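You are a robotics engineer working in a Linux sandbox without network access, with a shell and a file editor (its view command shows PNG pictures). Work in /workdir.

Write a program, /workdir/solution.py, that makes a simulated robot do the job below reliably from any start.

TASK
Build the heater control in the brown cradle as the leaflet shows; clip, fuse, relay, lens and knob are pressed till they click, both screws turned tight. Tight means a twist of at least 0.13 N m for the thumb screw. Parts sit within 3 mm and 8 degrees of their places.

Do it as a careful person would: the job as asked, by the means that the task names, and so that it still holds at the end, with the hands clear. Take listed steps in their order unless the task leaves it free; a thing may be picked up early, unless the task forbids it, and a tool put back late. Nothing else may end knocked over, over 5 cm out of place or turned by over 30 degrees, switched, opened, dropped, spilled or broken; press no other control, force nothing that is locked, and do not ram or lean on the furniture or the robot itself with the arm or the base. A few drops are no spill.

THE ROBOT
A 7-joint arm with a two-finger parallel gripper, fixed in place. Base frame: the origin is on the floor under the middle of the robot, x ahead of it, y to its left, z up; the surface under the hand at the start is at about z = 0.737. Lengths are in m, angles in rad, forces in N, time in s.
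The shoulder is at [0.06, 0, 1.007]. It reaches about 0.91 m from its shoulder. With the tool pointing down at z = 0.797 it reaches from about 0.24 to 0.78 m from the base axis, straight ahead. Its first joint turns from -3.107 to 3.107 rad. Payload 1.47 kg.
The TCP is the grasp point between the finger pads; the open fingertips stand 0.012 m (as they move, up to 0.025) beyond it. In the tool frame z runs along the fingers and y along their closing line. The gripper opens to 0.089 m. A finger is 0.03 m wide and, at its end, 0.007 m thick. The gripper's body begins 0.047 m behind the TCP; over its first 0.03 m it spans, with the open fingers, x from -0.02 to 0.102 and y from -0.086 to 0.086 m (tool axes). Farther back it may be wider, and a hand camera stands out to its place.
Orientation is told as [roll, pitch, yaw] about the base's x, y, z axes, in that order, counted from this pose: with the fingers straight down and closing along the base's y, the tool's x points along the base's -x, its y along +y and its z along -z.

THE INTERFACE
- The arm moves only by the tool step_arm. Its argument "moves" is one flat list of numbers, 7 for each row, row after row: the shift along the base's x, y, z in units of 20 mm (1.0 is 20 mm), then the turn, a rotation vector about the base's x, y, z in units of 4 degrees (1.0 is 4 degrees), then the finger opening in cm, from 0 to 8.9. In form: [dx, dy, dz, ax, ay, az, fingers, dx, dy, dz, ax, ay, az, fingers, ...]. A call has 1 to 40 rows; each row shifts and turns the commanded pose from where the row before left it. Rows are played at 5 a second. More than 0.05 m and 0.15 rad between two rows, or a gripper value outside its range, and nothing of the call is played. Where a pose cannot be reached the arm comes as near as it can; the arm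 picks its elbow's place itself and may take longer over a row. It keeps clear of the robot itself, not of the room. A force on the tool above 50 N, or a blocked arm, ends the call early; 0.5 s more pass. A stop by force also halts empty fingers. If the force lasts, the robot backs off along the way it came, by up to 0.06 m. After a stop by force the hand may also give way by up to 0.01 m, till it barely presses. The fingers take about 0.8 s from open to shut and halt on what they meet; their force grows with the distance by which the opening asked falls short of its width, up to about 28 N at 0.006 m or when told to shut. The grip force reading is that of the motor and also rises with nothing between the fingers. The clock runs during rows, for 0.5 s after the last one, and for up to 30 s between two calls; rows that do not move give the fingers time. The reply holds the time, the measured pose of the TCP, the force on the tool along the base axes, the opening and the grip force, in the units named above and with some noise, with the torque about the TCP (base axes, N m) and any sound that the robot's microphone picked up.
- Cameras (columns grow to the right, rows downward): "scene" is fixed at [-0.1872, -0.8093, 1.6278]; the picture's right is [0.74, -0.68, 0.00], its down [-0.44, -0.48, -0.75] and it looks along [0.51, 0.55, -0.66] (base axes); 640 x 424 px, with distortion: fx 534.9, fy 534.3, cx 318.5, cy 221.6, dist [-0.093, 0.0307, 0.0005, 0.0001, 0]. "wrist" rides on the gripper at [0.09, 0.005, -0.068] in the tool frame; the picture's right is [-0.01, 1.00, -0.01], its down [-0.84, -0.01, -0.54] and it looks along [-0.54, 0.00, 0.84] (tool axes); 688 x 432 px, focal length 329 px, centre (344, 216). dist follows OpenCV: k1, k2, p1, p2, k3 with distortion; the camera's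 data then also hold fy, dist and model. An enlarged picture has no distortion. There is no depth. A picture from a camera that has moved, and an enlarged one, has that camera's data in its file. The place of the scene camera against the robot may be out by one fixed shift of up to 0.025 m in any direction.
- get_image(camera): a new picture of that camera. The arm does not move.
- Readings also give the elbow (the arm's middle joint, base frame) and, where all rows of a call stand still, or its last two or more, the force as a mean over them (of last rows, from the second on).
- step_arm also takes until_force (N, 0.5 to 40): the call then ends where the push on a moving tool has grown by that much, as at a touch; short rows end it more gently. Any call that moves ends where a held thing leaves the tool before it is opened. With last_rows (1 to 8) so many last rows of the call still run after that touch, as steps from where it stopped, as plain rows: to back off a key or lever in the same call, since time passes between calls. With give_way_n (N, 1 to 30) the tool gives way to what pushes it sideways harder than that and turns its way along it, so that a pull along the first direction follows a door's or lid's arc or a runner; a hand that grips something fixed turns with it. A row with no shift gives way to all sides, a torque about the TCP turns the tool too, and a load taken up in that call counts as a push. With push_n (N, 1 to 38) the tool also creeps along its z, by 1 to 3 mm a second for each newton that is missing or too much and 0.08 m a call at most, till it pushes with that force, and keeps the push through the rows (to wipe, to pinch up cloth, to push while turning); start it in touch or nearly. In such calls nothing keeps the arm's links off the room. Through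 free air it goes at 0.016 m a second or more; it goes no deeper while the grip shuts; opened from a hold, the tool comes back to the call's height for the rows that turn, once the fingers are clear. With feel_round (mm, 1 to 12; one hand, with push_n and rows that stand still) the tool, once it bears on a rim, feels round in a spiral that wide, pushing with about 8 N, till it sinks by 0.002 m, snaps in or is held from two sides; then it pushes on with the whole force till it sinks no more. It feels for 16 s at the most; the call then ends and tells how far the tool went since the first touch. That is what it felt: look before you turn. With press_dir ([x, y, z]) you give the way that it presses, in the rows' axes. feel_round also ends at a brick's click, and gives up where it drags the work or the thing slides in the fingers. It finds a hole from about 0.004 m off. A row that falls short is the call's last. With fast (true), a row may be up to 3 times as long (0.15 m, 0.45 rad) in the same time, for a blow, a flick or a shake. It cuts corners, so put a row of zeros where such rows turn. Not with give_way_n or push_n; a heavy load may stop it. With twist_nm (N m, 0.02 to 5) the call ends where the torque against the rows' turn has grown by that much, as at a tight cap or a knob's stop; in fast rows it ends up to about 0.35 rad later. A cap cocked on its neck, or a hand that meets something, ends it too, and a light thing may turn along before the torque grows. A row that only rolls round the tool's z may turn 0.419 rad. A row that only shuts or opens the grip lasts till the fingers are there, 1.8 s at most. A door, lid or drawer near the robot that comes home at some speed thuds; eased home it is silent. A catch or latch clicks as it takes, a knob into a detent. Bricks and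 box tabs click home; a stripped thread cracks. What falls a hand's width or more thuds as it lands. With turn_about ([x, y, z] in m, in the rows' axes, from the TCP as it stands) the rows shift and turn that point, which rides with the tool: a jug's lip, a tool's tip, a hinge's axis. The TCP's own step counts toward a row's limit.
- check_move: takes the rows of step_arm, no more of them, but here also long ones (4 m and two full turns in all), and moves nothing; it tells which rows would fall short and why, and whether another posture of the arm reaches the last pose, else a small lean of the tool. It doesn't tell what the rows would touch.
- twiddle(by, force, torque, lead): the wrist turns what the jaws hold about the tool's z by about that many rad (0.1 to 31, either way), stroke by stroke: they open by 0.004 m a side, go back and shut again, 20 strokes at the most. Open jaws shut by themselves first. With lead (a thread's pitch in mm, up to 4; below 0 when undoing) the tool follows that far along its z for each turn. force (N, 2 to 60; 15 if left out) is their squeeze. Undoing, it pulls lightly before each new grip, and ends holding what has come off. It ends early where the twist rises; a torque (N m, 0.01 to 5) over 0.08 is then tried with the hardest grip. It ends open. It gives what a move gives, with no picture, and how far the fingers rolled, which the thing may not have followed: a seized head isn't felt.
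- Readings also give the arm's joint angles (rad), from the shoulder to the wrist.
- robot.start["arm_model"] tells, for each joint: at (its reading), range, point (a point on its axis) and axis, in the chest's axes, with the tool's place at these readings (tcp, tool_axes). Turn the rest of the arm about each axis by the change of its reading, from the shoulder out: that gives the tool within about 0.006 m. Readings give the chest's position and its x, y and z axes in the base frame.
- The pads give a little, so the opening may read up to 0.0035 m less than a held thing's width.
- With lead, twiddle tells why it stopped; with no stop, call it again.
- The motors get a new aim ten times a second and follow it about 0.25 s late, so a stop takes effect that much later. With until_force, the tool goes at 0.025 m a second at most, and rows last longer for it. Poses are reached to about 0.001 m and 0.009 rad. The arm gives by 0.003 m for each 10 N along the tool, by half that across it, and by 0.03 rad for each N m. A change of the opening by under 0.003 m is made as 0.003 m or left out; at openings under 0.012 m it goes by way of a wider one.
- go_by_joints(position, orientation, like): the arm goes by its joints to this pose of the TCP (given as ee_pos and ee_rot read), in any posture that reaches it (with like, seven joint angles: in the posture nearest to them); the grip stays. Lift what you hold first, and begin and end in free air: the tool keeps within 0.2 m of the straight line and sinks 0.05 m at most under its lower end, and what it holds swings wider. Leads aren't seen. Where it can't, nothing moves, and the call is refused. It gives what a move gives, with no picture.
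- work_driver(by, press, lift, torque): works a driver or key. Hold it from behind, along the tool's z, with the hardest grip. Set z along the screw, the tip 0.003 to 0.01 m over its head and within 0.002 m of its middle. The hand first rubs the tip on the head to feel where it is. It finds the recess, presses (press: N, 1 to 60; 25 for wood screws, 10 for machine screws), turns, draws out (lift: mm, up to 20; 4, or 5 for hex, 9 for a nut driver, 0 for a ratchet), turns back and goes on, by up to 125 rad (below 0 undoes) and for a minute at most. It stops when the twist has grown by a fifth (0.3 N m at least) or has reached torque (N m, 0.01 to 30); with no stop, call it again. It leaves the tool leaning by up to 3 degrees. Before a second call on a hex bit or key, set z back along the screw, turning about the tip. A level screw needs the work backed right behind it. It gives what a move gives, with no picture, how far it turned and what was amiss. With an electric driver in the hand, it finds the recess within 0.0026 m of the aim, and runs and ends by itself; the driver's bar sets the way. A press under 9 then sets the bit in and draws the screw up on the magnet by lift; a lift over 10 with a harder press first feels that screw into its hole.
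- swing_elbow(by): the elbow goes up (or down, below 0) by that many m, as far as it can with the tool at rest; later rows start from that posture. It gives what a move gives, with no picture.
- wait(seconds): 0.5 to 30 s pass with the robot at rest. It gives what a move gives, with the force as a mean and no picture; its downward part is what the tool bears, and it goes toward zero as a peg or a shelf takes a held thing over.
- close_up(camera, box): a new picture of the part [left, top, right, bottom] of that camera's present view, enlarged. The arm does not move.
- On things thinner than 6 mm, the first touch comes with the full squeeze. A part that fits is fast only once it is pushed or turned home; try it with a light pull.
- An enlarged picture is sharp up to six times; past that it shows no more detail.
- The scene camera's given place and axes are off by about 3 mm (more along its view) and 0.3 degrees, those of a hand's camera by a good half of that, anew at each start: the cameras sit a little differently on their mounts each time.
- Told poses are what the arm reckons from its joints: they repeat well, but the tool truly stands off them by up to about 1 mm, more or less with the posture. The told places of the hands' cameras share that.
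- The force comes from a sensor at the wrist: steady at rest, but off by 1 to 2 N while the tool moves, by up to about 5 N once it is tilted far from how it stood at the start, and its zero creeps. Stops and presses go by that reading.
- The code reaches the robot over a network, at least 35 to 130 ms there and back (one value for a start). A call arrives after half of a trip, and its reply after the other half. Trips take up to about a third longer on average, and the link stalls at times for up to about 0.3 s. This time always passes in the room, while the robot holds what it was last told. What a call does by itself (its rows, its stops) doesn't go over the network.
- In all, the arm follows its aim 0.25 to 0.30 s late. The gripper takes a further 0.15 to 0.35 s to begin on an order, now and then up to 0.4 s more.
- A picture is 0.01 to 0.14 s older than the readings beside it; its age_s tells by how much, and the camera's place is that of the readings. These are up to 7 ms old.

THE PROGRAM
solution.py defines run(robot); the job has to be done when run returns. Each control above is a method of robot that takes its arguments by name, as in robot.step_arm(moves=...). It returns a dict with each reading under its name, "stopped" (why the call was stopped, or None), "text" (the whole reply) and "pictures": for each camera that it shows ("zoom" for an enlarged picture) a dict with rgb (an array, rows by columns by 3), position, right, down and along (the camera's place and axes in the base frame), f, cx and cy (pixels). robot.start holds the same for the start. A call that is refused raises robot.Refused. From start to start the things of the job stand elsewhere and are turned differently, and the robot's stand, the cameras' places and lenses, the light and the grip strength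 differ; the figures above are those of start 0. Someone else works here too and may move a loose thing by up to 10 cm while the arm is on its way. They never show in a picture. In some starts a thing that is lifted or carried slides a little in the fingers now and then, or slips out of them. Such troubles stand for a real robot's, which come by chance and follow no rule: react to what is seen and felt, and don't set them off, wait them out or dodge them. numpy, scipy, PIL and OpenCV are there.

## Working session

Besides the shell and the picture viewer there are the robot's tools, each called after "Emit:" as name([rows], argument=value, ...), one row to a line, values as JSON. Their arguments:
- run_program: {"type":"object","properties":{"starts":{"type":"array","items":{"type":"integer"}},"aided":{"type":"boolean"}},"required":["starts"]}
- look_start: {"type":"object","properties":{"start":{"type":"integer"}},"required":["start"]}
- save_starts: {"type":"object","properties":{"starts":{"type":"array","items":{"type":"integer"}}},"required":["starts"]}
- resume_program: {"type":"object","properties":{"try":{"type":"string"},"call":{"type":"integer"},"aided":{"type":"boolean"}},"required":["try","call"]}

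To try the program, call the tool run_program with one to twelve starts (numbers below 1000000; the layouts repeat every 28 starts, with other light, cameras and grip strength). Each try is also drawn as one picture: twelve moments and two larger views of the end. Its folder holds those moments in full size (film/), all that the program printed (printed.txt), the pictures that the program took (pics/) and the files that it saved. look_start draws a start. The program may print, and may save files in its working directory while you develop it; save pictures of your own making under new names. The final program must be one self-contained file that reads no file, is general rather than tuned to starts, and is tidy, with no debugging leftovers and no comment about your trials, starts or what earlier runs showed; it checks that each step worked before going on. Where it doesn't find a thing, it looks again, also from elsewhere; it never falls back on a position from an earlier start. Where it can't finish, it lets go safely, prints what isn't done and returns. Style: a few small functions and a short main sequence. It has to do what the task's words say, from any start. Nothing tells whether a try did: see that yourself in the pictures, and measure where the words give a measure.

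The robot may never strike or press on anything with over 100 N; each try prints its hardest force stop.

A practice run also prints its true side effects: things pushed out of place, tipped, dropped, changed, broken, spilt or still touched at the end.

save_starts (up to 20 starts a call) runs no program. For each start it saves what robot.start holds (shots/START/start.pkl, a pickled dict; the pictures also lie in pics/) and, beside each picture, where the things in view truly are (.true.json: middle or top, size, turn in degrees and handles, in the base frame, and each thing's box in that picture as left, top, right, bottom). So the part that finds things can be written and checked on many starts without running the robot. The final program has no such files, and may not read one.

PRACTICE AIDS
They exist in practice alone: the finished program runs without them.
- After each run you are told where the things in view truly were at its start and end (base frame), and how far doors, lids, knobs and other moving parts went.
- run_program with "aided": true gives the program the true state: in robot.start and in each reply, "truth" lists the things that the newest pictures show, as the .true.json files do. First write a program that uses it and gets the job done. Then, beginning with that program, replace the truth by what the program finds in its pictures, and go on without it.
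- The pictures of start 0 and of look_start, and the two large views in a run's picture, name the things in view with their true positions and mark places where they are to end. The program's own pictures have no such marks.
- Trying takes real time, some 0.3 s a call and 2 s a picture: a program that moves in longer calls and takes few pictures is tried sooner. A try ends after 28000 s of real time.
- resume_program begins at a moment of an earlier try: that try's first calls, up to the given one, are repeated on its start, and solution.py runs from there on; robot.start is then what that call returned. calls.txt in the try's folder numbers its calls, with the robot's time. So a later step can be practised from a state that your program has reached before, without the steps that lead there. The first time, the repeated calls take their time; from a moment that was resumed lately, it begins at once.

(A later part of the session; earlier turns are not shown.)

```bash
cd /workdir/dev && cat src/g_search.py
```

```text
# ---------------------------------------------------------------- finding the loose parts

def ground_heights(bench, view, without=()):
    """For each pixel, how high over the bench a loose part would lie there; -1 where that is not to be seen."""
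    area = apply(inverse(view.pose) @ bench.frame, grid(*(np.linspace(*span, 15) for span in bench.AREA), 0))
    heights = filled([view.pixels(area[area[..., 2] > 40])], view.size) - np.float32(1)
    for thing in sorted(set(bench.things) - set(without), key=lambda thing: thing.middle[2]):
        mask = view.silhouette(thing.shape, thing.pose)
        if mask.any():
            fringe = 6 if thing.name == "leaflet" else 1
            heights[cv2.dilate(mask, disc(1.5 + fringe * min(view.zoom(thing.middle), 8))) > 0] = -1
            if thing.fixed and thing.name in ("cradle", "rack", "chassis", "cover"):
                hits = thing.hits(view.eye, view.rays(np.argwhere(mask)[:, ::-1]))
                heights[mask > 0] = np.round(np.maximum(hits - bench.level, -1), 1)
    for shape, pose in view.screens:
        heights[cv2.dilate(view.silhouette(shape, pose), disc(4)) > 0] = -1
    return heights


def unlikeness(tone, ground):
    """How much a tone differs from the ground's; shade and sheen count for little."""
    gap, shade = tone - ground, 1 - 20 * np.exp(-ground)
    light = dot(gap, shade) / dot(shade, shade)
    return np.max([length(gap - light[..., None] * shade) / 0.09, light / 0.45, -light / 0.9], 0)


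def contrast(view, heights):
    """How much each pixel stands out from the ground round it; over 1 it shows something else."""
    tone, result = view.blurred(1.0), np.full(heights.shape, np.nan, np.float32)
    coarse = tone[2::4, 2::4]
    levels, counts = np.unique(heights[heights >= 0], return_counts=True)
    for level in levels[counts > 300]:
        region = cv2.erode(np.uint8(heights == level), disc(2 if level else 0)) > 0
        if region[2::4, 2::4].sum() > 10:
            ground = typical = np.median(tone[region], 0)
            for sigma in (16, 8, 8):
                weight = np.float32(region[2::4, 2::4] & (unlikeness(coarse, ground) < 0.8))
                ground = typical + cv2.GaussianBlur((coarse - typical) * weight[..., None], (0, 0), sigma) \
                    / (cv2.GaussianBlur(weight, (0, 0), sigma)[..., None] + 1e-3)
            result[region] = unlikeness(tone[region], cv2.resize(ground, tuple(view.size))[region])
    return result


class Patch:
    """Pixels that show something unknown on one of some levels; `plain` are those that show bare ground."""

    def __init__(self, view, mask, plain, levels):
        pixels = np.argwhere(mask)[:, ::-1]
        self.mask, self.plain, self.levels = mask, plain, levels
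        self.places = [view.on_level(pixels.mean(0), level) for level in levels]
        self.zoom = view.zoom(self.places[0])
        self.area, self.radius = len(pixels) / self.zoom ** 2, length(pixels - pixels.mean(0)).max() / self.zoom

    def halves(self, view):
        """The patch parted in two by colour and place, as it may show two things that touch."""
        pixels, tone = np.argwhere(self.mask), view.blurred(1.0)[self.mask]
        traits = np.column_stack([tone - 0.7 * tone.mean(1, keepdims=True), 0.15 * pixels / pixels.std(0).max()])
        traits -= traits.mean(0)
        sides = np.zeros(self.mask.shape)
        sides[self.mask] = traits @ np.linalg.svd(traits, full_matrices=False)[2][0]
        masks = [cv2.morphologyEx(np.uint8(side), cv2.MORPH_OPEN, disc(self.zoom)) > 0 for side in (sides > 0, sides < 0)]
        return [Patch(view, mask, self.plain, self.levels) for mask in masks if mask.sum() > 60 * self.zoom ** 2]


def patches(bench, view):
    """The unknown things that a picture shows, largest first; small ones only if they show whole."""
    heights = ground_heights(bench, view)
    standing_out = contrast(view, heights)
    mask = cv2.morphologyEx(np.uint8(standing_out > 1), cv2.MORPH_OPEN, disc(1))
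    gap = disc(2 + 2 * view.focal / (view.eye[2] - bench.level))
    count, labels = cv2.connectedComponents(cv2.morphologyEx(mask, cv2.MORPH_CLOSE, gap) & ~(standing_out < 0.6))
    border = cv2.dilate(np.pad(view.silhouette(*view.screens[0])[1:-1, 1:-1], 1, constant_values=1), disc(6))
    plain, found = standing_out < 0.8, []
    for label in range(1, count):
        inside = labels == label
        around = heights[(cv2.dilate(np.uint8(inside), gap) > 0) & (standing_out >= 0)]
        levels, shares = np.unique(np.append(around, 0), return_counts=True)
        patch = Patch(view, inside, plain, bench.level + levels[np.argsort(-shares)[:3]])
        if patch.area > (7000 if border[inside].any() else 18) and patch.zoom > 0.6:
            found.append(patch)
    return sorted(found, key=lambda patch: -patch.area)


def outline_matches(bench, view, patch):
    """For each kind of part, way of lying and turn: how well its silhouette covers the patch, and where."""
    middle, half, play = view.project(patch.places[0]), 40, 18
    ratio = 24 / (patch.zoom * max(patch.radius, 12))
    evidence = cv2.GaussianBlur(np.float32(np.where(patch.mask, 1, -1 * patch.plain)), (0, 0), 0.4 / ratio)
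    window = sample(evidence, middle + grid(*[range(-half - play, half + play)] * 2)[..., ::-1] / ratio) - 0.1
    for place, name in itertools.product(patch.places, filter(bench.lacks, KINDS)):
        shape = bench.shapes[name]
        for up in KINDS[name].ups if 0.25 * patch.radius < shape.radius < 1.5 * patch.radius + 14 else ():
            rest = shape.lying(tipped(up, Z))
            foot = [*view.on_level(middle, place[2] + apply(rest, shape.middle)[2])[:2], place[2]]
            for yaw in range(0, 360 // (KINDS[name].alike if abs(up[2]) == 1 else 1), 4 if shape.radius > 50 else 15):
                pose = shift(*foot) @ turn(yaw * Z) @ rest
                local = inverse(view.pose) @ pose
                stencil = filled([(view.pixels(apply(local, solid.corners)) - middle) * ratio + half
                                  for solid in shape.solids], (2 * half, 2 * half))
                _, cover, _, at = cv2.minMaxLoc(cv2.matchTemplate(window, np.float32(stencil), cv2.TM_CCORR))
                way = view.on_level(middle + (np.array(at) - play) / ratio, place[2]) - place
                yield cover / (stencil.sum() + patch.area * (patch.zoom * ratio) ** 2), Thing(name, shape, shift(*way) @ pose)


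def colour_match(view, thing, ground):
    """How much of a thing shows in the colours that it should have, from 0 to 1."""
    pixels = np.argwhere(view.silhouette(thing.shape, thing.pose))[:, ::-1]
    pixels, back = pixels[::1 + len(pixels) // 200], inverse(thing.pose)
    rays = view.rays(pixels)
    depths = thing.shape.depths(apply(back, view.eye), rays @ back[:3, :3].T)
    seen = np.isfinite(depths.min(0)) & view.sees(view.eye + rays * np.minimum(depths.min(0), 1e4)[:, None])
    solids = depths.argmin(0)[seen]
    if not len(solids):
        return 0.0
    red, green, blue = view.blurred(1.0)[pixels[seen, 1], pixels[seen, 0]].T
    shown = np.column_stack([red - green, green - blue, (red + green + blue) / 3 - ground])
    limits = np.array([COLOURS[solid.colour] for solid in thing.shape.solids])[solids]
    excess = np.maximum(limits[:, 0] - shown, shown - limits[:, 1]).max(1)
    return np.average(np.clip(1 - excess / 0.15, 0, 1), weights=np.bincount(solids)[solids] ** -0.4)


def guesses(bench, view, patch, ground):
    """The likeliest parts and poses for a patch, no two of them nearly the same."""
    chosen = [Thing(name, bench.shapes[name], pose) for name in filter(bench.lacks, KINDS) for pose in bench.rack_poses(name)]
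    chosen += [Thing(name, bench.shapes[name], shift(z=proud) @ bench.seat_pose(bench.seat))
               for name in [bench.seat.name] for proud in (0, 3, 6) if bench.shapes[name].radius < 50]
    chosen = [thing for thing in chosen if (view.silhouette(thing.shape, thing.pose) & patch.mask).any()]
    matches, relief, tried = sorted(outline_matches(bench, view, patch), key=lambda match: -match[0]), bench.relief(), {}
    for cover, thing in matches:
        turns = tried.setdefault((thing.name, *thing.pose[2].round(2)), [])
        if cover > 0.5 * matches[0][0] and len(turns) < 4 and all(angle(old, thing.pose) > 25 for old in turns):
            turns.append(thing.pose)
            if abs(relief.lift(thing.shape.hull(-3), thing.pose) + 1) < 4 and colour_match(view, thing, ground) > 0.4:
                chosen.append(thing)
    return chosen


def explained(view, thing, energy):
    """The share of the edges' energy that lies on a thing's contour."""
    _, pixels, normals, _ = view.contour(thing.shape, thing.pose)
    zoom, near = view.zoom(thing.middle), np.zeros(energy.shape, np.uint8)
    along = normals @ [[0, 1], [-1, 0]] * 1.4 * zoom
    cv2.polylines(near, np.int32(4 * np.stack([pixels - along, pixels + along], 1)), False, 1, round(2 + zoom / 2), shift=2)
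    return energy[near > 0].sum() / (energy.sum() + 1e-9)


def identify(bench, view, patch, least=0.48):
    """The part that a patch shows, or None if none is rated at least that well."""
    ground = np.median(view.tone[patch.plain][::7].mean(1))
    energy = np.square(np.gradient(view.blurred(1.0), axis=(0, 1))).sum((0, 3)) ** 2
    energy, rated = energy / (energy + 0.05 ** 4) * cv2.dilate(np.uint8(patch.mask), disc(2)), [(least, None)]
    for thing in guesses(bench, view, patch, ground):
        clear, rough = bench.screened(view, thing), max(1.6, thing.shape.radius / 12)
        reaches = np.geomspace(rough, 0.6, 4 + int(rough / 2))
        thing.pose = refine([clear], thing.shape, thing.pose, (3, 3, 0.3, 0.2, 0.2, 10), reaches)
        outline = view.silhouette(thing.shape, thing.pose) > 0
        overlap = (outline & patch.mask).sum() / np.maximum(patch.mask, outline * (0.3 + 0.7 * patch.plain)).sum()
        edges = agreement([clear], thing.shape, thing.pose)
        usual = thing.pose[2, :3] @ thing.kind.ups[0] > 0.9
        if edges > 0.35 and overlap > 0.2:
            score = (edges + overlap + explained(clear, thing, energy)) / 3 * colour_match(clear, thing, ground)
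            rated.append((score + 0.03 * usual, thing))
            thing.note = np.array([score, edges, overlap, colour_match(clear, thing, ground)])  #DEV
    log('identify', view.number, round(patch.area), *[f'{t.name} {t.pose[2, :3].round()} {t.pose[2, 3] - bench.level:.0f} {t.note}' for _, t in sorted(rated, key=lambda r: -r[0])[:2] if t])  #DEV
    return max(rated, key=lambda entry: entry[0])[1]


def rest_on_bench(bench, thing):
    thing.pose = levelled(thing.kind, thing.pose)
    thing.pose = shift(z=-bench.height(thing)) @ thing.pose


def enter(bench, thing):
    """Lists a newly seen thing; if that makes one too many of its kind, the nearest has moved here."""
    others = bench.loose(thing.name)
    thing.fixed = thing.name == "rack"
    if thing.fixed or bench.height(thing) < 3:
        rest_on_bench(bench, thing)
    if len(others) >= bench.lacks(thing.name):
        bench.forget(min(others, key=lambda other: length(other.middle - thing.middle)))
    bench.things.append(thing)


def enter_all(bench, view):
    """Lists and returns the parts that a picture shows and that were not known."""
    known = list(bench.things)
    for _ in range(3):
        before = list(bench.things)
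        for patch in patches(bench, view):
            whole = identify(bench, view, patch)
            parted = (identify(bench, view, half, 0.58) for half in patch.halves(view))
            for thing in [whole] if whole else filter(None, parted):
                enter(bench, thing)
        if bench.things == before:
            break
    return [thing for thing in bench.things if thing not in known]


def still_there(bench, view, thing):
    """Whether a part shows at or near its pose, which is then brought up to date."""
    view = bench.screened(view, thing)
    thing.pose = refine([view], thing.shape, thing.pose, (2, 2, 0.3, 1, 1, 4), (3, 2, 1.5, 1, 0.6, 0.4))
    ground = np.median(view.tone.mean(2))
    log(' there', thing.name, view.number, agreement([view], thing.shape, thing.pose), colour_match(view, thing, ground))  #DEV
    return agreement([view], thing.shape, thing.pose) + 0.2 * colour_match(view, thing, ground) > 0.55


def forget_pushed(bench, view):
    """Strikes off the loose parts that should show in a picture and don't; tells whether there were any."""
    pushed = [thing for thing in bench.loose()
              if view.sees(thing.corners).all() and not still_there(bench, view, thing)]
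    for thing in pushed:
        bench.forget(thing)
    return bool(pushed)


def inspect(bench):
    """Brings the list of things up to date with what the camera sees from here."""
    wide, tried = bench.arm.view(), []
    plain = contrast(wide, ground_heights(bench, wide, bench.loose())) < 0.8
    for thing in bench.loose():
        outline = wide.silhouette(thing.shape, thing.pose) > 0
        if wide.sees(thing.corners).all() and plain[outline].mean() > (0.75 if thing.shape.radius < 50 else 0.2):
            log('gone', thing.name, wide.number)  #DEV
            bench.forget(thing)
    for _ in range(30):
        fresh = [patch for patch in patches(bench, wide) if all(length(patch.places[0] - old) > 3 for old in tried)]
        if not fresh or len(bench.things) == len(STEPS) + 3:
            return
        tried.append(fresh[0].places[0])
        view = bench.arm.view(tried[-1], fresh[0].radius + 25)
        if not enter_all(bench, view) and forget_pushed(bench, view):
            enter_all(bench, view)


def measure_rack(bench, rack):
    """Fits the rack to pictures from several sides, as its holes have to be hit."""
    views = []
    for facing in (0, 120, 240):
        pose = vantage(bench, rack.middle, 230, 14, range(facing, facing + 100, 20))
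        if pose is not None:
            travel(bench, pose)
            views.append(bench.screened(bench.arm.view(rack.middle, rack.shape.radius), rack))
    poses = [refine(views, rack.shape, rack.pose @ turn(yaw * Z), (8, 8, 0.02, 0.02, 0.02, 5), (8, 6, 4, 3, 2, 1, 0.6))
             for yaw in (0, 180)]
    rack.pose, rack.read = max(poses, key=lambda pose: agreement(views, rack.shape, pose)), True
    log('rack', views[0].number, [round(agreement(views, rack.shape, pose), 2) for pose in poses], (inverse(bench.frame) @ rack.pose)[:3, 3] / bench.scale, rotation_vector(inverse(bench.frame) @ rack.pose))  #DEV
    if agreement(views, rack.shape, rack.pose) < 0.45:
        bench.forget(rack)


def survey(bench, found, first=()):
    """Looks over the bench, again and from other places if need be, till found() holds."""
    round_trip = [(-340, 230), (-340, -40), (0, -20), (340, -40), (340, 230)]
    closer = [(x, y) for y in (150, -120) for x in np.sign(y) * np.linspace(400, -400, 5)] + [(-330, 330), (330, 330)]
    places = [(point, 230, 0) for point in first]
    places += [(apply(bench.frame, (*place, 0)), distance, slant)
               for distance, slant, tour in ((340, 0, round_trip), (260, 0, closer), (260, 30, closer)) for place in tour]
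    for place in places:
        pose = None if found() else vantage(bench, *place)
        if pose is not None:
            bench.arm.opening = 20.0
            with contextlib.suppress(Trouble):
                travel(bench, pose)
                inspect(bench)
                for rack in bench.named("rack"):
                    if not rack.read:
                        measure_rack(bench, rack)


def picture_work(bench):
    """A picture of the cradle from over its middle, from the same pose each time in a step."""
    middle, facings = apply(bench.frame, 20 * Z), heading(-bench.frame[:3, 1]) + np.array([0, -30, 30, -60, 60])
    bench.arm.opening = 89.0
    poses = (vantage(bench, middle, distance, 0, facings[:count]) for count in (3, 5) for distance in (260, 220, 180))
    for pose in [bench.work.screens[0][1]] if bench.work else poses:
        if pose is not None:
            travel(bench, pose)
            return bench.arm.view(middle, 100)
    raise Trouble("the camera does not get over the cradle")


def fallen_on_work(bench):
    """Points on the outline of a small part that has come to lie in the cradle during this step, or None."""
    view, (x, y, _) = picture_work(bench), bench.things[0].shape.high
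    cells = apply(bench.frame, grid(np.arange(8 - x, x - 8, CELL), np.arange(-y, y, CELL), 20)[:, :, 0])
    now, before = (sample(each.blurred(1.0), each.project(cells)) for each in (view, bench.work))
    now -= np.median(now - before, (0, 1))
    change = length(now - np.clip(now, cv2.erode(before, disc(2)), cv2.dilate(before, disc(2))))
    change = cv2.morphologyEx(change, cv2.MORPH_OPEN, disc(2))
    mask = cv2.morphologyEx(np.uint8(change > np.clip(0.55 * change.max(), 0.3, 0.9)), cv2.MORPH_CLOSE, disc(5))
    outlines = cv2.findContours(mask, cv2.RETR_EXTERNAL, cv2.CHAIN_APPROX_NONE)[0]
    outline = max(outlines, key=cv2.contourArea, default=None)
    log('fallen', bench.work.number, view.number, change.max(), *[cv2.contourArea(o) * CELL ** 2 for o in outlines]); DEV['change'] = now, outlines  #DEV
    if outline is None or not 15 < cv2.contourArea(outline) * CELL ** 2 < 1600:
        return None
    points = cells[outline[:, 0, 1], outline[:, 0, 0]]
    return view.on_level(view.project(points), np.median(bench.relief().under(points)) + 8)


def box_poses(thing):
    """All the poses in which a plain box would fill the same room."""
    size, middle = thing.shape.high - thing.shape.low, shift(*thing.shape.middle)
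    turns = [turn(vector).round() for vector in Rotation.create_group("O").as_rotvec(degrees=True)]
    return [thing.pose @ middle @ other @ inverse(middle) for other in turns
            if np.allclose(np.abs(apply(other, size)), size)]


def read_pointer(view, knob):
    """Turns the knob's pose so that its white line lies on the one in the picture; False if there is none."""
    cells = grid(*[np.linspace(-0.8, 0.8, 161) * knob.shape.high[0]] * 2, knob.shape.high[2])[:, :, 0]
    top = sample(view.blurred(1.0).mean(2), view.project(apply(knob.pose, cells)))
    thin = cv2.morphologyEx(top, cv2.MORPH_TOPHAT, disc(11)) * (length(cells[..., :2]) < 0.8 * knob.shape.high[0])
    labels = cv2.connectedComponents(np.uint8(thin > thin.max() / 3))[1]
    line = cells[labels == 1 + np.bincount(labels.ravel(), thin.ravel(), 2)[1:].argmax(), :2]
    if len(line) < 100:
        return False
    _, spread, (along, _) = np.linalg.svd(line - line.mean(0), full_matrices=False)
    outward = along @ unit(line.mean(0))
    log(' pointer', view.number, len(line), spread, outward, wrap(heading(along * outward) - 90))  #DEV
    if spread[0] < 2.5 * spread[1] or abs(outward) < 0.9:
        return False
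    knob.pose = knob.pose @ turn((heading(along * outward) - 90) * Z)
    return True


def read_holes(view, cover):
    """Turns the cover's pose end for end if the spindle's hole shows at its other end."""
    hole = cover.shape.solids[0].holes[3].corners.mean(0)
    poses = cover.pose, cover.pose @ turn(180 * Z)
    tones = sample(view.blurred(1.5 * view.zoom(cover.middle)), [[view.project(apply(pose, hole)) for pose in poses]])
    log(' holes', tones[0].mean(1))  #DEV
    cover.pose, cover.read = poses[tones[0].mean(1).argmin()], True


def examine(bench, thing):
    """Looks at a loose part from near by; returns the part as it is now."""
    pose = vantage(bench, thing.middle, 170 + thing.shape.radius, 14)
    if pose is not None:
        travel(bench, pose)
    bench.forget(thing)
    view = bench.arm.view(thing.middle, thing.shape.radius + 22)
    entered = enter_all(bench, view)
    seen = [other for other in entered if other.name == thing.name]
    same = min(seen, key=lambda other: length(other.middle - thing.middle), default=thing)
    if not seen:
        mistaken = thing.shape.radius < 50 and any(length(other.middle - thing.middle) < 6 for other in entered)
        if mistaken or not still_there(bench, view, thing):
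            raise Trouble(f"the {thing.name} is not where it was")
        enter(bench, thing)
    elif thing.read and length(same.middle - thing.middle) < 10:
        same.pose = min(box_poses(same), key=lambda pose: angle(pose, thing.pose))
        same.read = angle(same.pose, thing.pose) < 25
    if same.name == "knob" and upright(same) and not read_pointer(view, same):
        same.pose = min(box_poses(same), key=lambda pose: pose[2, 2])
    if same.name == "cover" and bench.height(same) < 3:
        read_holes(view, same)
    return same


def busyness(view, thing, pose, normal):
    """How much the middle of a face varies in the picture. The face on which the part lies
    counts as between plain and marked."""
    half, inset = (thing.shape.high - thing.shape.low) / 2, 1.8 if thing.kind.jaws else 6
    spans = [[way * reach] if way else np.arange(inset - reach, reach - inset, 0.3) for way, reach in zip(normal, half)]
    points = apply(pose, thing.shape.middle + grid(*spans).squeeze())
    if unit(view.eye - points[0, 0]) @ pose[:3, :3] @ normal < 0.15:
        return 0.055 * (pose[2, :3] @ normal < -0.9)
    tone = sample(view.blurred(1.0), view.project(points))
    return length(tone - cv2.GaussianBlur(tone, (0, 0), 6)).mean()


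def in_doubt(thing):
    """Whether it takes a look from the side to tell which way round a part lies."""
    plain = thing.kind.marks or thing.name == "plunger"
    return plain and not thing.read and (thing.kind.jaws or abs(thing.pose[2, 2]) < 0.9)


def read_marks(bench, thing):
    """Tells a part's faces apart by their marks or its ends by their shape; False if the camera cannot get round it."""
    def likelihood(pose):
        if not thing.kind.marks:
            log(' end', pose[:3, 2], agreement(views, thing.shape, refine(views, thing.shape, pose)))  #DEV
            return agreement(views, thing.shape, refine(views, thing.shape, pose))
        return sum(max(busyness(view, thing, pose, mark) for view in views) for mark in thing.kind.marks)

    diagonal = heading(max(thing.pose[:3, :3].T, key=lambda axis: length(axis[:2]))) + 45
    poses = [vantage(bench, thing.middle, 170, 36, diagonal + quarter + np.array([0, -12, 12]))
             for quarter in (0, 90, 180, 270)]
    pairs = [(a, b) for a, b in zip(poses, poses[2:] + poses[:2]) if a is not None and b is not None]
    if not pairs:
        return False
    views = []
    for pose in min(pairs, key=lambda pair: effort(bench.arm, pair[0])):
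        travel(bench, pose)
        views.append(bench.screened(bench.arm.view(thing.middle, thing.shape.radius + 4), thing))
    thing.pose = refine(views, thing.shape, thing.pose)
    if min(agreement([view], thing.shape, thing.pose) for view in views) < 0.4:
        raise Trouble(f"the {thing.name} has moved")
    log('marks', thing.name, views[0].number, *[f'{n}: {100 * max(busyness(view, thing, thing.pose, n) for view in views):.1f}' for n in (X, -X, Y, -Y, Z, -Z)])  #DEV
    thing.pose, thing.read = max(box_poses(thing), key=likelihood), True
    return True
```

```bash
cd /workdir/dev && cat src/h_grip.py src/b_kit.py; cat hook.py x.py; cat sm lg tx
```

```text
# ---------------------------------------------------------------- choosing how to take a part

MARGINS = {3.0: 0.0, 1.5: 0.1, 0.5: 0.25}       # room round the fingers, and the cost of having no more
LEANS = 0, -5, 10, -10, -15, 20, -20, -25, 30, -30, 40, 50, 60
STEEPEST = 78
# The parts that cannot stand by themselves: whose holes in the rack take them, and how aslant.
STANDS = {"screw": ("screw", 0.0), "plunger": ("plunger", 0.23), "lamp": ("plunger", 0.36)}


@dataclass
class Station:
    """A pose of a part at which the hand takes it or lets it go."""
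    cost: float
    pose: np.ndarray
    lift: float         # how much higher than wished the hand must be there
    opening: float
    twist: float


@dataclass
class Grip:
    merit: float
    in_hand: np.ndarray
    width: float
    start: Station
    goal: Station


def alike_poses(kind, pose):
    return [pose @ turn(yaw * Z) for yaw in range(0, 360, 360 // kind.alike)]


def levelled(kind, pose):
    """The nearest pose in which a part of this kind rests on level ground."""
    up = pose[2, :3]
    if kind.jaws:
        rests = X, Y, Z, -X, -Y, -Z, *kind.ups
    else:
        rests = apply(turn(heading(up) * Z), [Z, *kind.ups])
    return pose @ tipped(max(rests, key=up.dot), up)


def upright(thing):
    return thing.pose[2, 2] > 0.9


def jaw_face(bench, thing, way):
    """The width that jaws closing along `way` meet, and points 1 mm apart on the face that they bear on."""
    kind, shape = thing.kind, thing.shape
    width, depth, bottom, top = bench.scale * np.array(kind.hold)
    middle, size = (bottom + top) / 2 * Z, np.array([width, depth, top - bottom])
    whole = way[2] or kind.jaws and np.abs(np.dot(kind.jaws, way)).max() < 0.9
    if whole:
        middle, size = shape.middle, shape.high - shape.low
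    across = X if way[2] else np.cross(way, Z)
    axes = np.array([across, np.cross(way, across)])
    sides = length(axes * size) * (bool(kind.jaws or way[2]), 1)
    face = middle + grid(*(spaced(-side / 2, side / 2, 1) for side in sides)).reshape(-1, 2) @ axes
    end = way * (size / 2 - 0.5)
    return length(way * size), face[shape.contains(face + end) & shape.contains(face - end)] if whole else face


def wished_hold(pose, way, width, face, lean, offset):
    """The part's pose in the hand when the fingers reach as far down its face as is useful."""
    placed, facing = apply(pose, face), heading(pose[:3, :3] @ way) - 90
    over_bottom = 15 * abs(np.sin(np.radians(lean))) if pose[2, 2] > 0.9 else -7
    height = max(placed[:, 2].min() + over_bottom, placed[:, 2].max() - 13)
    tool = shift(*placed.mean(0)[:2], height) @ turn(facing * Z) @ shift(offset) @ hand_turn(0, lean)
    return shift(z=fingertip(width)) @ inverse(tool) @ pose


def roomiest(bench, relief, poses, in_hand, width, twist, steepest=STEEPEST):
    """The best of a part's poses for the hand that holds it, or None if it can be at none of them."""
    stations = []
    for pose in poses:
        tool = pose @ inverse(in_hand)
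        lean = facing_and_lean(tool)[1]
        if abs(tool[2, 1]) > 0.05 or not max(-34, -steepest) < lean < steepest or not bench.arm.reaches(tool):
            continue
        _, bend, new_twist = bench.arm.posture(tool)
        for margin, cost in MARGINS.items():
            opening = width + 2 * margin + 2.2
            lift = max(0, relief.lift(bench.hand(width, opening, margin), tool))
            cost += lift / 10 + abs(new_twist - twist) / 2000 + max(0, 50 - bend) / 300 + max(0, lean - 60) / 50
            stations.append(Station(cost, pose, lift, opening, new_twist))
            if not lift:
                break
    return min(stations, key=lambda station: station.cost, default=None)


def tried_grip(bench, relief, starts, goals, in_hand, width, face, steepest):
    """The grip that is nearest to the wished one and leaves the hand clear at both ends, or None."""
    start = roomiest(bench, relief, starts, in_hand, width, bench.arm.wrist_turn(bench.arm.aim))
    if start is None or start.lift > 14:
        return None
    in_hand = in_hand @ shift(*(-start.lift * start.pose[2, :3]))
    goal = roomiest(bench, relief, goals, in_hand, width, start.twist, steepest)
    if goal is None:
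        return None
    in_hand = in_hand @ shift(*(-goal.lift * goal.pose[2, :3]))
    if relief.lift(bench.hand(width, start.opening, 0.5), start.pose @ inverse(in_hand)) > 0.01:
        return None
    ridge = np.linalg.matrix_rank(face - face[0], 0.1) == 1
    x, _, z = apply(in_hand, face).T
    borne = (np.abs(x) < 15 - 4 * ridge * abs(in_hand[2, 2])) & (z < fingertip(width) - 2.2 * ridge)
    bearing = min(1, borne.sum() / min(0.8 * len(face), 10 if ridge else 140))
    costs = start.cost + goal.cost - (start.lift + goal.lift) / 10
    return Grip(bearing - costs, in_hand, width, start, goal) if bearing > 0.14 else None


def plan_grip(bench, thing, goals, steepest=STEEPEST, pose=None):
    """The best grip by which a part can be taken from where it lies to one of the goals, or None."""
    kind, relief, best = thing.kind, bench.relief(thing, sink=0.9), None
    pose = levelled(kind, thing.pose if pose is None else pose)
    if pose[2, 2] > 0.9:
        starts = alike_poses(kind, pose)
        ways = [apply(turn(yaw * Z), Y) for yaw in range(0, 360 // kind.alike, 90 if kind.jaws else 20)]
    else:
        starts, ways = [pose], [way for way in (X, Y, Z, -X, -Y, -Z) if abs(way @ pose[2, :3]) < 0.1]
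    options = sorted((abs(lean) / 100 + abs(offset) / 70 + 0.3 * abs(way[2]), lean, offset, i)
                     for lean in LEANS for offset in range(-12, 13, 3) for i, way in enumerate(ways))
    faces = [jaw_face(bench, thing, way) for way in ways]
    for cost, lean, offset, i in options:
        if best and 1 - cost < best.merit + 0.02:
            break
        if faces[i][0] < 75:
            in_hand = wished_hold(pose, ways[i], *faces[i], lean, offset)
            grip = tried_grip(bench, relief, starts, goals, in_hand, *faces[i], steepest)
            if grip and (best is None or grip.merit - cost > best.merit):
                grip.merit, best = grip.merit - cost, grip
    return best


def free_places(bench, thing, up):
    """For each of a few clear and handy spots on the bench, the poses in which a part could be left there."""
    border = max(60, thing.shape.radius + 15)
    spots = grid(*(np.arange(low + border, high - border, 20) for low, high in bench.AREA), 0)
    spots = apply(bench.frame, spots.reshape(-1, 3))
    spots = spots[np.abs(length((spots - bench.arm.shoulder)[:, :2]) - 500) < 130]
    others = np.vstack([apply(other.pose, other.shape.edges[::4, :3]) for other in bench.things if other is not thing])
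    room = KDTree(others[:, :2]).query(spots[:, :2])[0]
    merit = np.minimum(room, thing.shape.radius + 60) - length(spots - thing.middle) / 10
    rest, relief, outline = thing.shape.lying(tipped(up, Z)), bench.relief(thing), thing.shape.room(10)
    for _ in range(8):
        spot = spots[merit.argmax()]
        merit[length(spots - spot) < 50] = -np.inf
        poses = [shift(*spot) @ turn(yaw * Z) @ rest for yaw in range(0, 360, 30)]
        yield [pose for pose in poses if relief.under(apply(pose, outline)).max() < bench.level + 1]


def grip_to_stand(bench, thing, pose):
    """A grip that tips a lying part so far that it settles on its foot, or stands it in the rack if it has
    no foot to speak of. A part that is on its head is laid down first."""
    up, shape = levelled(thing.kind, pose)[2, :3], thing.shape
    if up[2] < -0.9:
        rest, slope = min(thing.kind.ups, key=lambda up: abs(up[2])), 0.35
    else:
        rest, slope = Z, np.clip((shape.solids[0].corners @ up).max() / shape.high[2], 0.26, 0.35)
    if rest[2] and thing.name in STANDS:
        owner, slope = STANDS[thing.name]
        aslant = tipped(unit(Z + slope * up), Z) @ shift(z=-1.5 * bench.scale)
        goals = [shift(*hole[:2, 3], bench.level + 15.5 * bench.scale) @ turn(yaw * Z) @ aslant
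                 for hole in bench.rack_poses(owner) for yaw in range(0, 360, 20)]
    else:
        goals = sum(itertools.islice(free_places(bench, thing, unit(rest + slope * up)), 3), [])
    relief, outline = bench.relief(thing), shape.hull(-1)
    return plan_grip(bench, thing, [goal for goal in goals if relief.lift(outline, goal) < 1], pose=pose)


def grips_aside(bench, thing):
    """Grips that move a part, lying as it does, to clear spots and turn it in various ways."""
    up = levelled(thing.kind, thing.pose)[2, :3]
    for poses in free_places(bench, thing, up.round() if thing.kind.jaws else up):
        while grip := plan_grip(bench, thing, poses):
            yield grip
            poses = [pose for pose in poses if angle(pose, grip.goal.pose) > 40]


def grip_for_another(bench, thing, next_grip=lambda pose: True):
    """A grip that moves a part to a pose from which next_grip(pose) finds a way on, or None."""
    return next((grip for grip in itertools.islice(grips_aside(bench, thing), 10) if next_grip(grip.goal.pose)), None)


# ---------------------------------------------------------------- the kit, at its nominal size

def pocket(width, depth, top, at):
    return box(width + 4, depth + 4, (4, top), "grey", at, holes=[box(width, depth, (4, top + 0.01), at=at)])


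def socket(outer, inner, top, at):
    return rod(outer, (4, top), "grey", at, holes=[rod(inner, (4, top + 0.01), at=at)])


def capped(diameter, z, colour, tip, at=(0, 0)):
    """A cylinder from z[0] to z[1] that tapers from there to z[2]."""
    return [rod(diameter, z[:2], colour, at), rod(diameter, z[1:], colour, at, tip)]


POSTS = (-72, 18), (72, -18)
RACK_PLACES = {"lamp": [(-69, 24, 8), (-23, 24, 8)], "plunger": [(-23, 24, 8)], "lens": [(69, -24, 14.5)],
               "screw": [(23, 24, 6.9), (69, 24, 6.9)], "terminal": [(x, -24, 11.4) for x in (-69, -23, 23)]}

CRADLE = [box(231.7, 84, (0, 12), "brown", holes=[box(191, 59.1, (6, 12.01))]),
          rod(14, (12, 12.12), "white", (-106.8, -9)),
          *[rod(7, (12, 13), "steel", (x, y), 4) for x in (-107, 107) for y in (-32, 32)]]
RACK = [box(184, 88, (0, 17), "slate",
            holes=[*[rod(d, (8, 17.01), at=(x, y)) for d, x, y in
                     ((9, -69, 24), (9.7, -23, 24), (5, 23, 24), (5, 69, 24), (9.8, 69, -24))],
                   *[box(9.2, 9.2, (11.4, 17.01), at=(x, -24)) for x in (-69, -23, 23)]]),
        *[rod(7, (17, 18), "steel", (x, 0), 4) for x in (-84, 84)]]
LEAFLET = [box(400, 1, (0, 280)).moved(turn(-28 * X)), box(400, 170, (0, 2), at=(0, 85))]
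CHASSIS = [box(190, 58, (0, 13), "grey", holes=[box(190.02, 11.2, (8, 13.01)), box(184, 52, (4, 13.01))]),
           pocket(19, 43, 9, (-53, 0)), pocket(11, 33, 9, (-28, 0)), pocket(10, 31, 9, (-6, 0)),
           pocket(19, 25, 9, (17, -9)), pocket(19, 9, 9, (17, 16)),
           pocket(11, 17, 8, (-86, 0)), pocket(11, 17, 8, (86, 0)),
           socket(13.2, 8.8, 16, (-72, -16)), socket(13.2, 8.8, 10, (71, 15)),
           *[socket(9.2, 4.3, 36.6, at) for at in POSTS], *capped(4.9, (4, 9, 10), "grey", 3, (46, 0)),
           *[box(5, 5, (4, 19), "grey", (x, y), 0.8) for x in (-89.45, 89.45) for y in (-23.45, 23.45)]]
COVER = [box(190, 58, (0, 27), "cream",
             holes=[*[rod(d, (23.99, 27.01), at=at) for d, at in
                      ((5.5, POSTS[0]), (5.5, POSTS[1]), (10.4, (-72, -16)), (8, (46, 0)), (8.9, (71, 15)))],
                    box(190.02, 11, (-0.01, 5.6)), box(184, 52, (-0.01, 24))])]


@dataclass
class Kind:
    solids: list
    hold: tuple             # width, depth, bottom and top of the piece that the jaws take
    jaws: tuple             # the axes along which the jaws may close to fit it; none if it is round
    ups: tuple              # which of its directions can point up when it lies loose
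    alike: int = 1          # how many turns about its z count as the same
    marks: tuple = ()       # faces of a plain box that show print or works
    clicks: bool = False


KINDS = {
    "rack": Kind(RACK, (), (), (Z,)),
    "chassis": Kind(CHASSIS, (110, 58, 0, 13), (Y,), (Z,)),
    "block": Kind([box(18, 42, (0, 13), "ivory", rounding=0.3,
                       holes=[box(9, 9, (6, 13.01), at=(0, y)) for y in (-14, 0, 14)])],
                  (18, 42, 0, 13), (X, Y), (Z, X, Y, -Z), 2),
    "terminal": Kind([box(8, 8, (0, 17), "brass", rounding=0.3), *capped(7.2, (17, 20, 21), "steel", 5.9)],
                     (8, 8, 0, 17), (X, Y), (Z, X, -Z), 4),
    "cut-out": Kind([box(8.9, 30, (0, 18), "iron"), box(0.02, 23, (3, 15), "works", (-4.45, 0))],
                    (9, 30, 0, 18), (X, Y), (Z, X, -X, Y), marks=(-X, -Y)),
    "clip": Kind([box(13.3, 11.8, (0, 14.7), "copper", holes=[box(9.9, 11.82, (-0.01, 13))])],
                 (13.3, 11.8, 0, 14.7), (X,), (Y, Z, X, -Z), 2, clicks=True),
    "capacitor": Kind([box(18, 8, (0, 19), "yellow", rounding=1)], (18, 8, 0, 19), (X, Y), (Z, Y, X), 2),
    "relay": Kind([box(18, 24, (0, 24), "blue", rounding=1)], (18, 24, 0, 24), (X, Y), (X, Z), 2, (Z,), True),
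    "fuse": Kind([box(10, 32, (0, 21), "red", rounding=1)], (10, 32, 0, 21), (X, Y), (X, Z, Y), 2, (Z,), True),
    "grommet": Kind([box(10, 16, (0, 18), "black", rounding=1.2),
                     rod(9, (5, 16), "black").moved(shift(z=9) @ turn(90 * Y))],
                    (10, 16, 0, 18), (Y,), (Z, Y, X, unit(Z - 0.37 * X), unit(Y - 0.29 * X))),
    "plunger": Kind([*capped(8.3, (1, 38.7, 42), "green", 5.2), rod(7.1, (0, 1), "green", tip=8.3)],
                    (8.3, 8.3, 16, 38.5), (), (Z, X), 18),
    "spindle": Kind([rod(26, (0, 7.5), "white"), rod(18, (7.5, 10), "white"),
                     *capped(6, (10, 50.8, 52.4), "white", 4)], (6, 6, 18, 50), (), (Z, unit(X - 0.23 * Z)), 18),
    "lamp": Kind([rod(8, (0, 9.7), "gloss"), *capped(7.3, (9.7, 20.6, 23.9), "amber", 5)],
                 (7.3, 7.3, 10, 21), (), (Z, X), 18),
    "cover": Kind(COVER, (130, 58, 0, 27), (Y,), (Z,)),
    "screw": Kind([rod(3.8, (0, 10.3), "steel"), rod(10, (10.3, 15.3), "steel"), rod(17.9, (15.3, 25.4), "steel")],
                  (18, 18, 15.5, 25.4), (), (X, -Z), 18),
    "knob": Kind([rod(27.9, (0, 13.2), "black"), *capped(26.4, (13.2, 16.4, 18), "black", 23),
                  box(1.6, 9.4, (18, 18.12), "white", (0, 6.4))], (27.6, 27.6, 0, 16), (), (Z, X, -Z), 1, (Z,), True),
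    "lens": Kind([rod(8, (0, 2.5), "orange"), *capped(13, (2.5, 10.6, 13.2), "orange", 10)],
                 (13, 13, 2.6, 10.6), (), (Z, X, -Z), 18, clicks=True),
}

# The least and the most of red over green, green over blue, and lightness over the ground's, as logarithms.
COLOURS = {
    "black": ((-0.3, -0.2, -3), (0.2, 0.3, -0.05)), "slate": ((-0.2, -0.25, -0.9), (0.12, 0.12, 0.2)),
    "iron": ((-0.3, -0.2, -0.8), (0.2, 0.3, 0.6)), "grey": ((-0.2, -0.22, -0.6), (0.14, 0.14, 0.9)),
    "cream": ((-0.12, -0.02, -0.1), (0.18, 0.4, 3)), "blue": ((-1.2, -1.2, -3), (0.02, -0.13, 3)),
    "red": ((0.45, -0.3, -3), (2, 0.35, 3)), "orange": ((0.2, 0.35, -0.7), (1, 2, 3)),
    "amber": ((0.08, 0.2, -0.7), (0.7, 1.1, 3)), "copper": ((-0.15, 0.1, -3), (0.8, 0.8, 0.8)),
    "brass": ((-0.35, 0.18, -3), (0.65, 1, 0.9)), "yellow": ((-0.14, 0.35, -0.4), (0.35, 2, 3)),
    "green": ((-2, 0, -3), (-0.25, 1, 3)), "works": ((-0.35, -0.2, -3), (0.4, 1.1, 1.2)),
    "gloss": ((-0.4, -0.2, -3), (0.5, 0.4, -0.05)),
    **dict.fromkeys(("steel", "white", "ivory"), ((-0.16, -0.2, -0.2), (0.18, 0.28, 3))),
}


@dataclass
class Seat:
    name: str
    place: tuple            # in the chassis's frame
    hosts: tuple = ("chassis",)
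    yaw: float = 0.0
    drop: float = 0.0       # how far over it the hand may stop, for the sake of a deeper grip


STEPS = [
    Seat("chassis", (0, 0, 0), ("cradle",)),
    Seat("block", (-53, 0, 4), drop=2.4),
    *[Seat("terminal", (-53, y, 10), ("chassis", "block")) for y in (14, 0, -14)],
    Seat("cut-out", (-6, 0, 4)),
    Seat("clip", (-6, 0, 9), ("chassis", "cut-out")),
    Seat("capacitor", (17, 16, 4)), Seat("relay", (17, -9, 4)), Seat("fuse", (-28, 0, 4)),
    Seat("grommet", (-86, 0, 4), yaw=180), Seat("grommet", (86, 0, 4)),
    Seat("plunger", (-72, -16, 4)), Seat("spindle", (46, 0, 4)), Seat("lamp", (71, 15, 4)),
    Seat("cover", (0, 0, 13)),
    *[Seat("screw", (*post, 29.2), ("cover",)) for post in POSTS],
    Seat("lens", (71, 15, 37.5), ("cover",)), Seat("knob", (46, 0, 43.2), ("cover", "spindle")),
]


# ---- development hook
import pickle, time, os, sys, traceback
np.set_printoptions(precision=2, suppress=True, linewidth=220)
DEV = dict(calls=0, t=0.0, views={}, cpu=time.process_time(), real=time.time())
def log(*a):
    with open('log.txt', 'a') as f:
        print(f"[{DEV['calls']} t{DEV['t']:.0f} c{time.process_time()-DEV['cpu']:.0f} r{time.time()-DEV['real']:.0f}]",
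              *[round(float(x), 2) if isinstance(x, (float, np.floating)) else x for x in a], file=f)
_call = Arm.call
def _devcall(self, name, **k):
    r = _call(self, name, **k)
    DEV['calls'] += 1; DEV['t'] = r.get('time', DEV['t'])
    if 'heard' in r['text']: log('   HEARD', r['text'].split('heard')[1].split('\n')[0])
    if 'truth' in r: DEV['truth'] = r['truth']
    with open('text.txt', 'a') as f:
        print(f"=== {DEV['calls']} {name}", {a: b for a, b in k.items() if a != 'moves'}, len(k.get('moves', ())) // 7, '\n', r['text'], file=f)
    return r
Arm.call = _devcall
_view = Arm.view
def _devview(self, *a, **k):
    v = _view(self, *a, **k); v.number = DEV['calls']
    with open('views.pkl', 'ab') as f: pickle.dump((DEV['calls'], v.focal, v.centre, v.pose, self.pose, self.width), f)
    return v
Arm.view = _devview
def save(bench, tag=''):
    a = bench.arm
    st = dict(call=DEV['calls'], tag=tag, frame=bench.frame, scale=bench.scale, aim=a.aim, opening=a.opening, correction=a.correction,
              shoulder=a.shoulder, lens=(a.lens.focal, a.lens.centre, a.lens.size, a.lens.pose), width=a.width, pose=a.pose, joints=a.joints,
              things=[dict({k: v for k, v in t.__dict__.items() if k != 'shape'}, size=t.shape.high[0], held=t is bench.held) for t in bench.things], in_hand=bench.in_hand, goal=DEV.get('goal'), last_seen=bench.last_seen,
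              grip=bench.grip and dict(bench.grip.__dict__, start=bench.grip.start.__dict__, goal=bench.grip.goal.__dict__))
    with open('states.pkl', 'ab') as f: pickle.dump(st, f)
    log('SAVE', tag)
def load_all(path):
    out = []
    with open(path, 'rb') as f:
        while f.peek(1): out.append(pickle.load(f))
    return out
def restore(st, robot=None):
    a = Arm.__new__(Arm); a.robot, a.clicked, a.reserve = robot, False, 0.
    a.aim, a.opening, a.correction, a.shoulder, a.width, a.pose, a.joints = (st[k] for k in ('aim', 'opening', 'correction', 'shoulder', 'width', 'pose', 'joints'))
    f, c, size, p = st['lens']
    a.lens = View(dict(rgb=np.zeros((size[1], size[0], 3), np.uint8), f=f, cx=c[0] + .5, cy=c[1] + .5), p)
    if robot: a.note(robot.start)
    b = Bench(a, st['frame'], st['scale']); b.in_hand = st['in_hand']
    DEV['goal'] = st.get('goal'); b.last_seen = st.get('last_seen', {})
    if st.get('grip'): g = st['grip']; b.grip = Grip(**dict(g, start=Station(**g['start']), goal=Station(**g['goal'])))
    for d in st['things'][1:]:
        d = dict(d); size, held = d.pop('size'), d.pop('held')
        t = Thing(shape=Shape(LEAFLET, size / 200) if d['name'] == 'leaflet' else b.shapes[d['name']], **{k: v for k, v in d.items() if k in Thing.__dataclass_fields__})
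        b.things.append(t)
        if held: b.held = t
    return b
def show(tag, thing, g):
    if g is None: return log(tag, thing.name, 'NONE')
    d = lambda s: f"f/l {np.array(facing_and_lean(s.pose @ inverse(g.in_hand))).round()} lift {s.lift:.1f} gap {s.opening - g.width:.0f} tw {s.twist:.0f}"
    log(tag, thing.name, f'merit {g.merit:.2f} w {g.width:.1f} mid', apply(g.in_hand, thing.shape.middle).round(1), '|', d(g.start), '|', d(g.goal))
RESUME = None
def begin(robot):
    if robot.start['time'] > 1:
        run_dir, call = RESUME
        bench = restore([s for s in load_all(f'/workdir/runs/{run_dir}/states.pkl') if s['call'] == call][-1], robot)
        DEV['calls'] = call; save(bench, 'resumed')
        return bench
    bench = meet_bench(Arm(robot)); save(bench, 'met')
    survey(bench, lambda: len(bench.things) == len(STEPS) + 3)
    feel_level(bench)
    log('FOUND', len(bench.things) - 3, 'of', len(STEPS), [t.name for t in bench.loose() if not upright(t)])
    return bench
LAST = 99; PATIENCE = 1
def patience(trouble):
    log('TROUBLE', trouble); DEV['troubles'] = DEV.get('troubles', 0) + 1
    if DEV['troubles'] >= PATIENCE or 'to be seen' in str(trouble): raise trouble
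def run(robot):
    try:
        bench = begin(robot)
        for seat in STEPS[sum(t.fixed for t in bench.things) - 3:LAST]:
            save(bench, f'before {seat.name}')
            fit_part(bench, seat)
        save(bench, 'end'); print('ALL DONE'); withdraw(bench.arm, bench)
    except Exception:
        log(traceback.format_exc()); print(traceback.format_exc().splitlines()[-1])
PATIENCE=10
#!/usr/bin/env python3
"""sm RUN... : one line per run: per part grips/pecks/final depth/press force, troubles"""
import sys,re,glob
for pat in sys.argv[1:]:
  for d in sorted(glob.glob('/workdir/runs/'+pat),key=lambda d:int(d.split('start')[1])):
    out=[]; cur=''; peck=0; last=''
    for l in open(d+'/log.txt'):
        m=re.match(r'\[(\d+) t(\d+) c(\d+) r(\d+)\] *(.*)',l)
        if not m:
            if 'Error' in l or 'Trouble:' in l: out.append('!!'+l.strip()[-90:])
            continue
        n,t=m[1],m[5]; tail=f't{m[2]} c{m[3]} r{m[4]}'; num=[float(x) for x in re.findall(r'-?\d+\.?\d*',t)]
        if t.startswith('FOUND') and '20 of' not in t: out.append(t[:14])
        if t.startswith('SAVE before'): out.append('|'+t[12:16]); peck=0
        if t.startswith('rack'): out.append(re.sub(r'np.float64|[()]','',re.sub(' +',' ',t)))
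        if t.startswith('put'): out.append('p')
        if t.startswith('dragged'): out.append('D')
        if t.startswith('take'): peck=0
        if t.startswith('down'): peck+=1; last=num[3]
        if t.startswith(('SAVE in','SAVE during')) and peck: out.append((f'x{peck}' if peck>1 else '')+(f'({last:.1f})' if t.startswith('SAVE in') else 'r')); peck=0
        if t.startswith('press'): out.append(f'P{num[5]:.0f}({num[2]:.1f})')
        if t.startswith('seat') and (max(map(abs,num[:3]))>1.5 or 'knob' in t): out.append(f'seat{[round(x,1) for x in num]}')
        if t.startswith('TROUBLE'): out.append(f'<{n} {t[12:48]}>')
    print(d.split('/')[-1],tail,' '.join(out).replace(' |','|'))
#!/bin/bash
# lg RUN [from-call] [exclude-regex]
awk -v f=${2:-0} '{n=substr($1,2)+0; if ($1 ~ /^\[/ && n>=f) print}' /workdir/runs/$1/log.txt | grep -Ev "${3:-SAVE|identify}" | sed -E 's/^\[([0-9]+) t[0-9]+ c[0-9]+ r[0-9]+\]/\1/; s/ +/ /g; s/\[ /[/g; s/ \]/]/g; s/([ \[-])0\./\1./g' | cut -c1-200
#!/bin/bash
awk -v a=$2 -v b=$3 '/^=== /{n=$2; if(n>=a&&n<=b) printf "\n"} n>=a&&n<=b && !/chest|joints allow|^elbow|wrist_torque/ {printf "%s ", $0}' /workdir/runs/$1/text.txt | sed -E 's/ee_//g; s/joint angles/q/; s/ft_force/F/; s/grip_width/w/; s/finger_force/ff/; s/, / /g; s/step_arm//; s/; the commanded pose now.*//' | cut -c1-${4:-330}; echo
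```

```bash
cd /workdir/dev && ./sm '043*'; grep -n twiddle ../runs/043_start20/log.txt | cut -c1-250; grep -n twiddle ../runs/043_start22/log.txt | cut -c1-250
```

```text
043_start19 t584 c255 r629 rack 59 [0.82, 0.52] [263.99 -78.32 -0.03] [-0. -0.01 -0.02]|chas p <112 chassis has moved> <114 chassis is not where it was> x5(2.7) P39(2.8) P39(3.0) <176 chassis does not go home> <178 chassis is not where it was>
043_start20 t985 c73 r795 rack 60 [0.77, 0.53] [279.56 -83.47 -0.02] [-0. -0.03 -0.1 ]|chas (-0.1)|bloc (3.3) P0(0.2)|term (3.3) P0(-0.2)|term (-0.2)|term x2(-0.1)|cut- (0.1)|clip <252 jaws missed the clip> p p (1.0) P22(-0.3)|capa (2.5) P0(-0.2)|rela p (2.0) P30(-0.4)|fuse <399 fuse has moved> p (1.0) P10(-0.0)|grom (1.8) P12(-0.2)|grom (2.3) P11(-0.1)|plun (-1.2)|spin (-0.3)|lamp (-0.3)|cove (-0.2)|scre r (4.1) <635 arm stopped on its way (out of reach> <636 arm stopped on its way (out of reach> <637 arm stopped on its way (out of reach> <638 arm stopped on its way (out of reach> <639 arm stopped on its way (out of reach> <640 arm stopped on its way (out of reach> <641 arm stopped on its way (out of reach> <642 arm stopped on its way (out of reach> !!<run_path>.Trouble: the arm stopped on its way (out of reach)
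043_start21 t771 c90 r637 rack 62 [0.45, 0.27] [305.04 -76.86 0.02] [0. 0.01 0.02] rack 76 [0.8, 0.55] [258.9 -76.94 0.01] [ 0. -0.02 -0. ] FOUND 19 of 20|chas p p (-0.0)|bloc (1.5) P0(-0.3)|term (-0.1)|term (-0.1)|term (0.2)|cut- x3(-0.6)|clip p (1.4) P16(-0.0)|capa (-0.0)|rela p (1.3) P22(-0.3)|fuse p p <464 arm stopped on its way (stopped in r> <465 arm stopped on its way (stopped in r> <466 arm stopped on its way (stopped in r> <467 arm stopped on its way (stopped in r> <468 arm stopped on its way (stopped in r> <469 arm stopped on its way (stopped in r> <470 arm stopped on its way (stopped in r> <471 arm stopped on its way (stopped in r> <472 arm stopped on its way (stopped in r> <473 arm stopped on its way (stopped in r> !!e arm was blocked (arm near the robot's body); the commanded pose is now the measured one)
043_start22 t984 c69 r789 rack 63 [0.77, 0.54] [288.56 -85.66 -0.05] [ 0. -0. -0.09]|chas (0.3)|bloc (-0.1)|term (-0.2)|term <170 arm stopped on its way (stopped in r> (-0.4)|term p (-0.0)|cut- (-0.0)|clip p (1.4) P16(0.2)|capa (1.0)|rela p (1.3) P30(-0.1)|fuse p (0.9) P10(0.2)|grom (1.6) P17(-0.4)|grom p (2.9) P22(0.3)|plun x2(-0.7)|spin (0.2)|lamp (-0.2)|cove (0.1)|scre r (4.6) <629 arm stopped on its way (out of reach> <630 arm stopped on its way (out of reach> <631 arm stopped on its way (out of reach> <632 arm stopped on its way (out of reach> <633 arm stopped on its way (out of reach> <634 arm stopped on its way (out of reach> <635 arm stopped on its way (out of reach> <636 arm stopped on its way (out of reach> <637 arm stopped on its way (out of reach> !!<run_path>.Trouble: the arm stopped on its way (out of reach)
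043_start23 t1560 c79 r1351 rack 63 [0.74, 0.49] [260.95 -77.55 0.02] [-0. -0.01 0.01]|chas (0.7)|bloc x2(3.6) P1(0.0)|term x2(-1.2)|term (-0.1)|term (0.6)|cut- (-0.1)|clip p (2.5) P11(-0.0)|capa (-0.3)|rela p x5(1.8) P26(-0.2)|fuse p p x5(1.4) P14(-0.2)|grom (2.2) P18(0.1)|grom (2.3) P17(-0.5)|plun (0.2)|spin (-1.1)|lamp (0.2)|cove (0.8)|scre p x4r (5.1)|scre r (5.0)|lens p (1.8) P17(0.2)|knob (0.5) P30(-0.2) seat[0.6, 0.1, 0.2, 1.1]
043_start24 t1350 c299 r1253 rack 62 [0.81, 0.54] [281.4 -83.22 -0.05] [ 0.01 0. -0.03]|chas (0.2)|bloc (1.1) P1(0.0)|term (0.1)|term (0.4)|term (0.6)|cut- (2.3) P40(3.5) P40(3.7) <307 cut-out does not go home> P0(-0.1)|clip <319 clip is not where it was> p (1.4) P22(-0.1)|capa (0.1)|rela p (3.2) P34(0.2)|fuse p (0.3) P40(-0.4) P39(-0.4) <514 fuse does not go home> P39(-0.6) P39(-0.3) <553 fuse does not go home> P39(-0.4) P39(-0.2) <588 fuse does not go home> P42(-0.4) P42(-0.5) <627 fuse does not go home> seat[0.6, 0.4, 3.0, 0.3] P40(-0.5) P42(-0.4) <703 fuse does not go home> P39(-0.4) P39(-0.4) <742 fuse does not go home> P39(-0.4) P41(-0.4) <780 fuse does not go home> P40(-0.2) P40(-0.5) <817 fuse does not go home> !!<run_path>.Trouble: the fuse does not go home
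043_start25 t1698 c133 r1461 rack 64 [0.77, 0.53] [267.02 -79.04 0.01] [-0. -0.02 0. ]|chas (0.1)|bloc (0.1)|term (-0.3)|term x2(-0.3)|term (1.1) P3(-0.6)|cut- <250 cut-out has moved> <252 cut-out is not where it was> (-0.5)|clip p (1.2) P24(-0.8)|capa (-0.7)|rela p <381 arm stopped on its way (stopped in r> x2(3.5) P34(-0.6)|fuse p <467 arm stopped on its way (stopped in r> p p (3.4) P17(-0.4)|grom (2.2) P14(-0.1)|grom (2.7) P4(-0.4)|plun (-0.5)|spin (-0.0)|lamp (-0.5)|cove (0.1)|scre p r (4.3)|scre r (5.1)|lens (0.5) P24(-0.5)|knob (1.3) P20(-0.5) seat[0.7, 0.9, 0.1, 0.3]
043_start26 t1448 c67 r1253 rack 58 [0.82, 0.55] [276.17 -81.57 -0.04] [ 0. 0.01 -0.03]|chas (3.3) P1(-0.1)|bloc (1.0)|term (-0.0)|term (-0.1)|term (-0.2)|cut- (3.4) P1(-0.1)|clip p (1.0) P22(-0.1)|capa (2.9) P0(-0.3)|rela p (1.0) P25(-0.2)|fuse p (1.4) P12(-0.1)|grom (2.5) P16(-0.1)|grom (2.5) P18(-0.2)|plun (-0.4)|spin (-0.2)|lamp p (-0.2)|cove (-0.1)|scre p r (3.9)|scre r (4.2)|lens p (0.4) P14(0.4)|knob x5(1.8) P22(-0.2) seat[1.4, 0.8, 0.2, 1.1]
382:[632 t976 c72 r790]  twiddle [334.7 440.1 810.7] [-1.1 -0.2  0.2] 26.1 : 3.997 strokes: 2 None
364:[626 t973 c68 r783]  twiddle [351.4 431.9 820. ] [-0.3  0.2  0.2] 25.5 : 3.997 strokes: 2 None
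```

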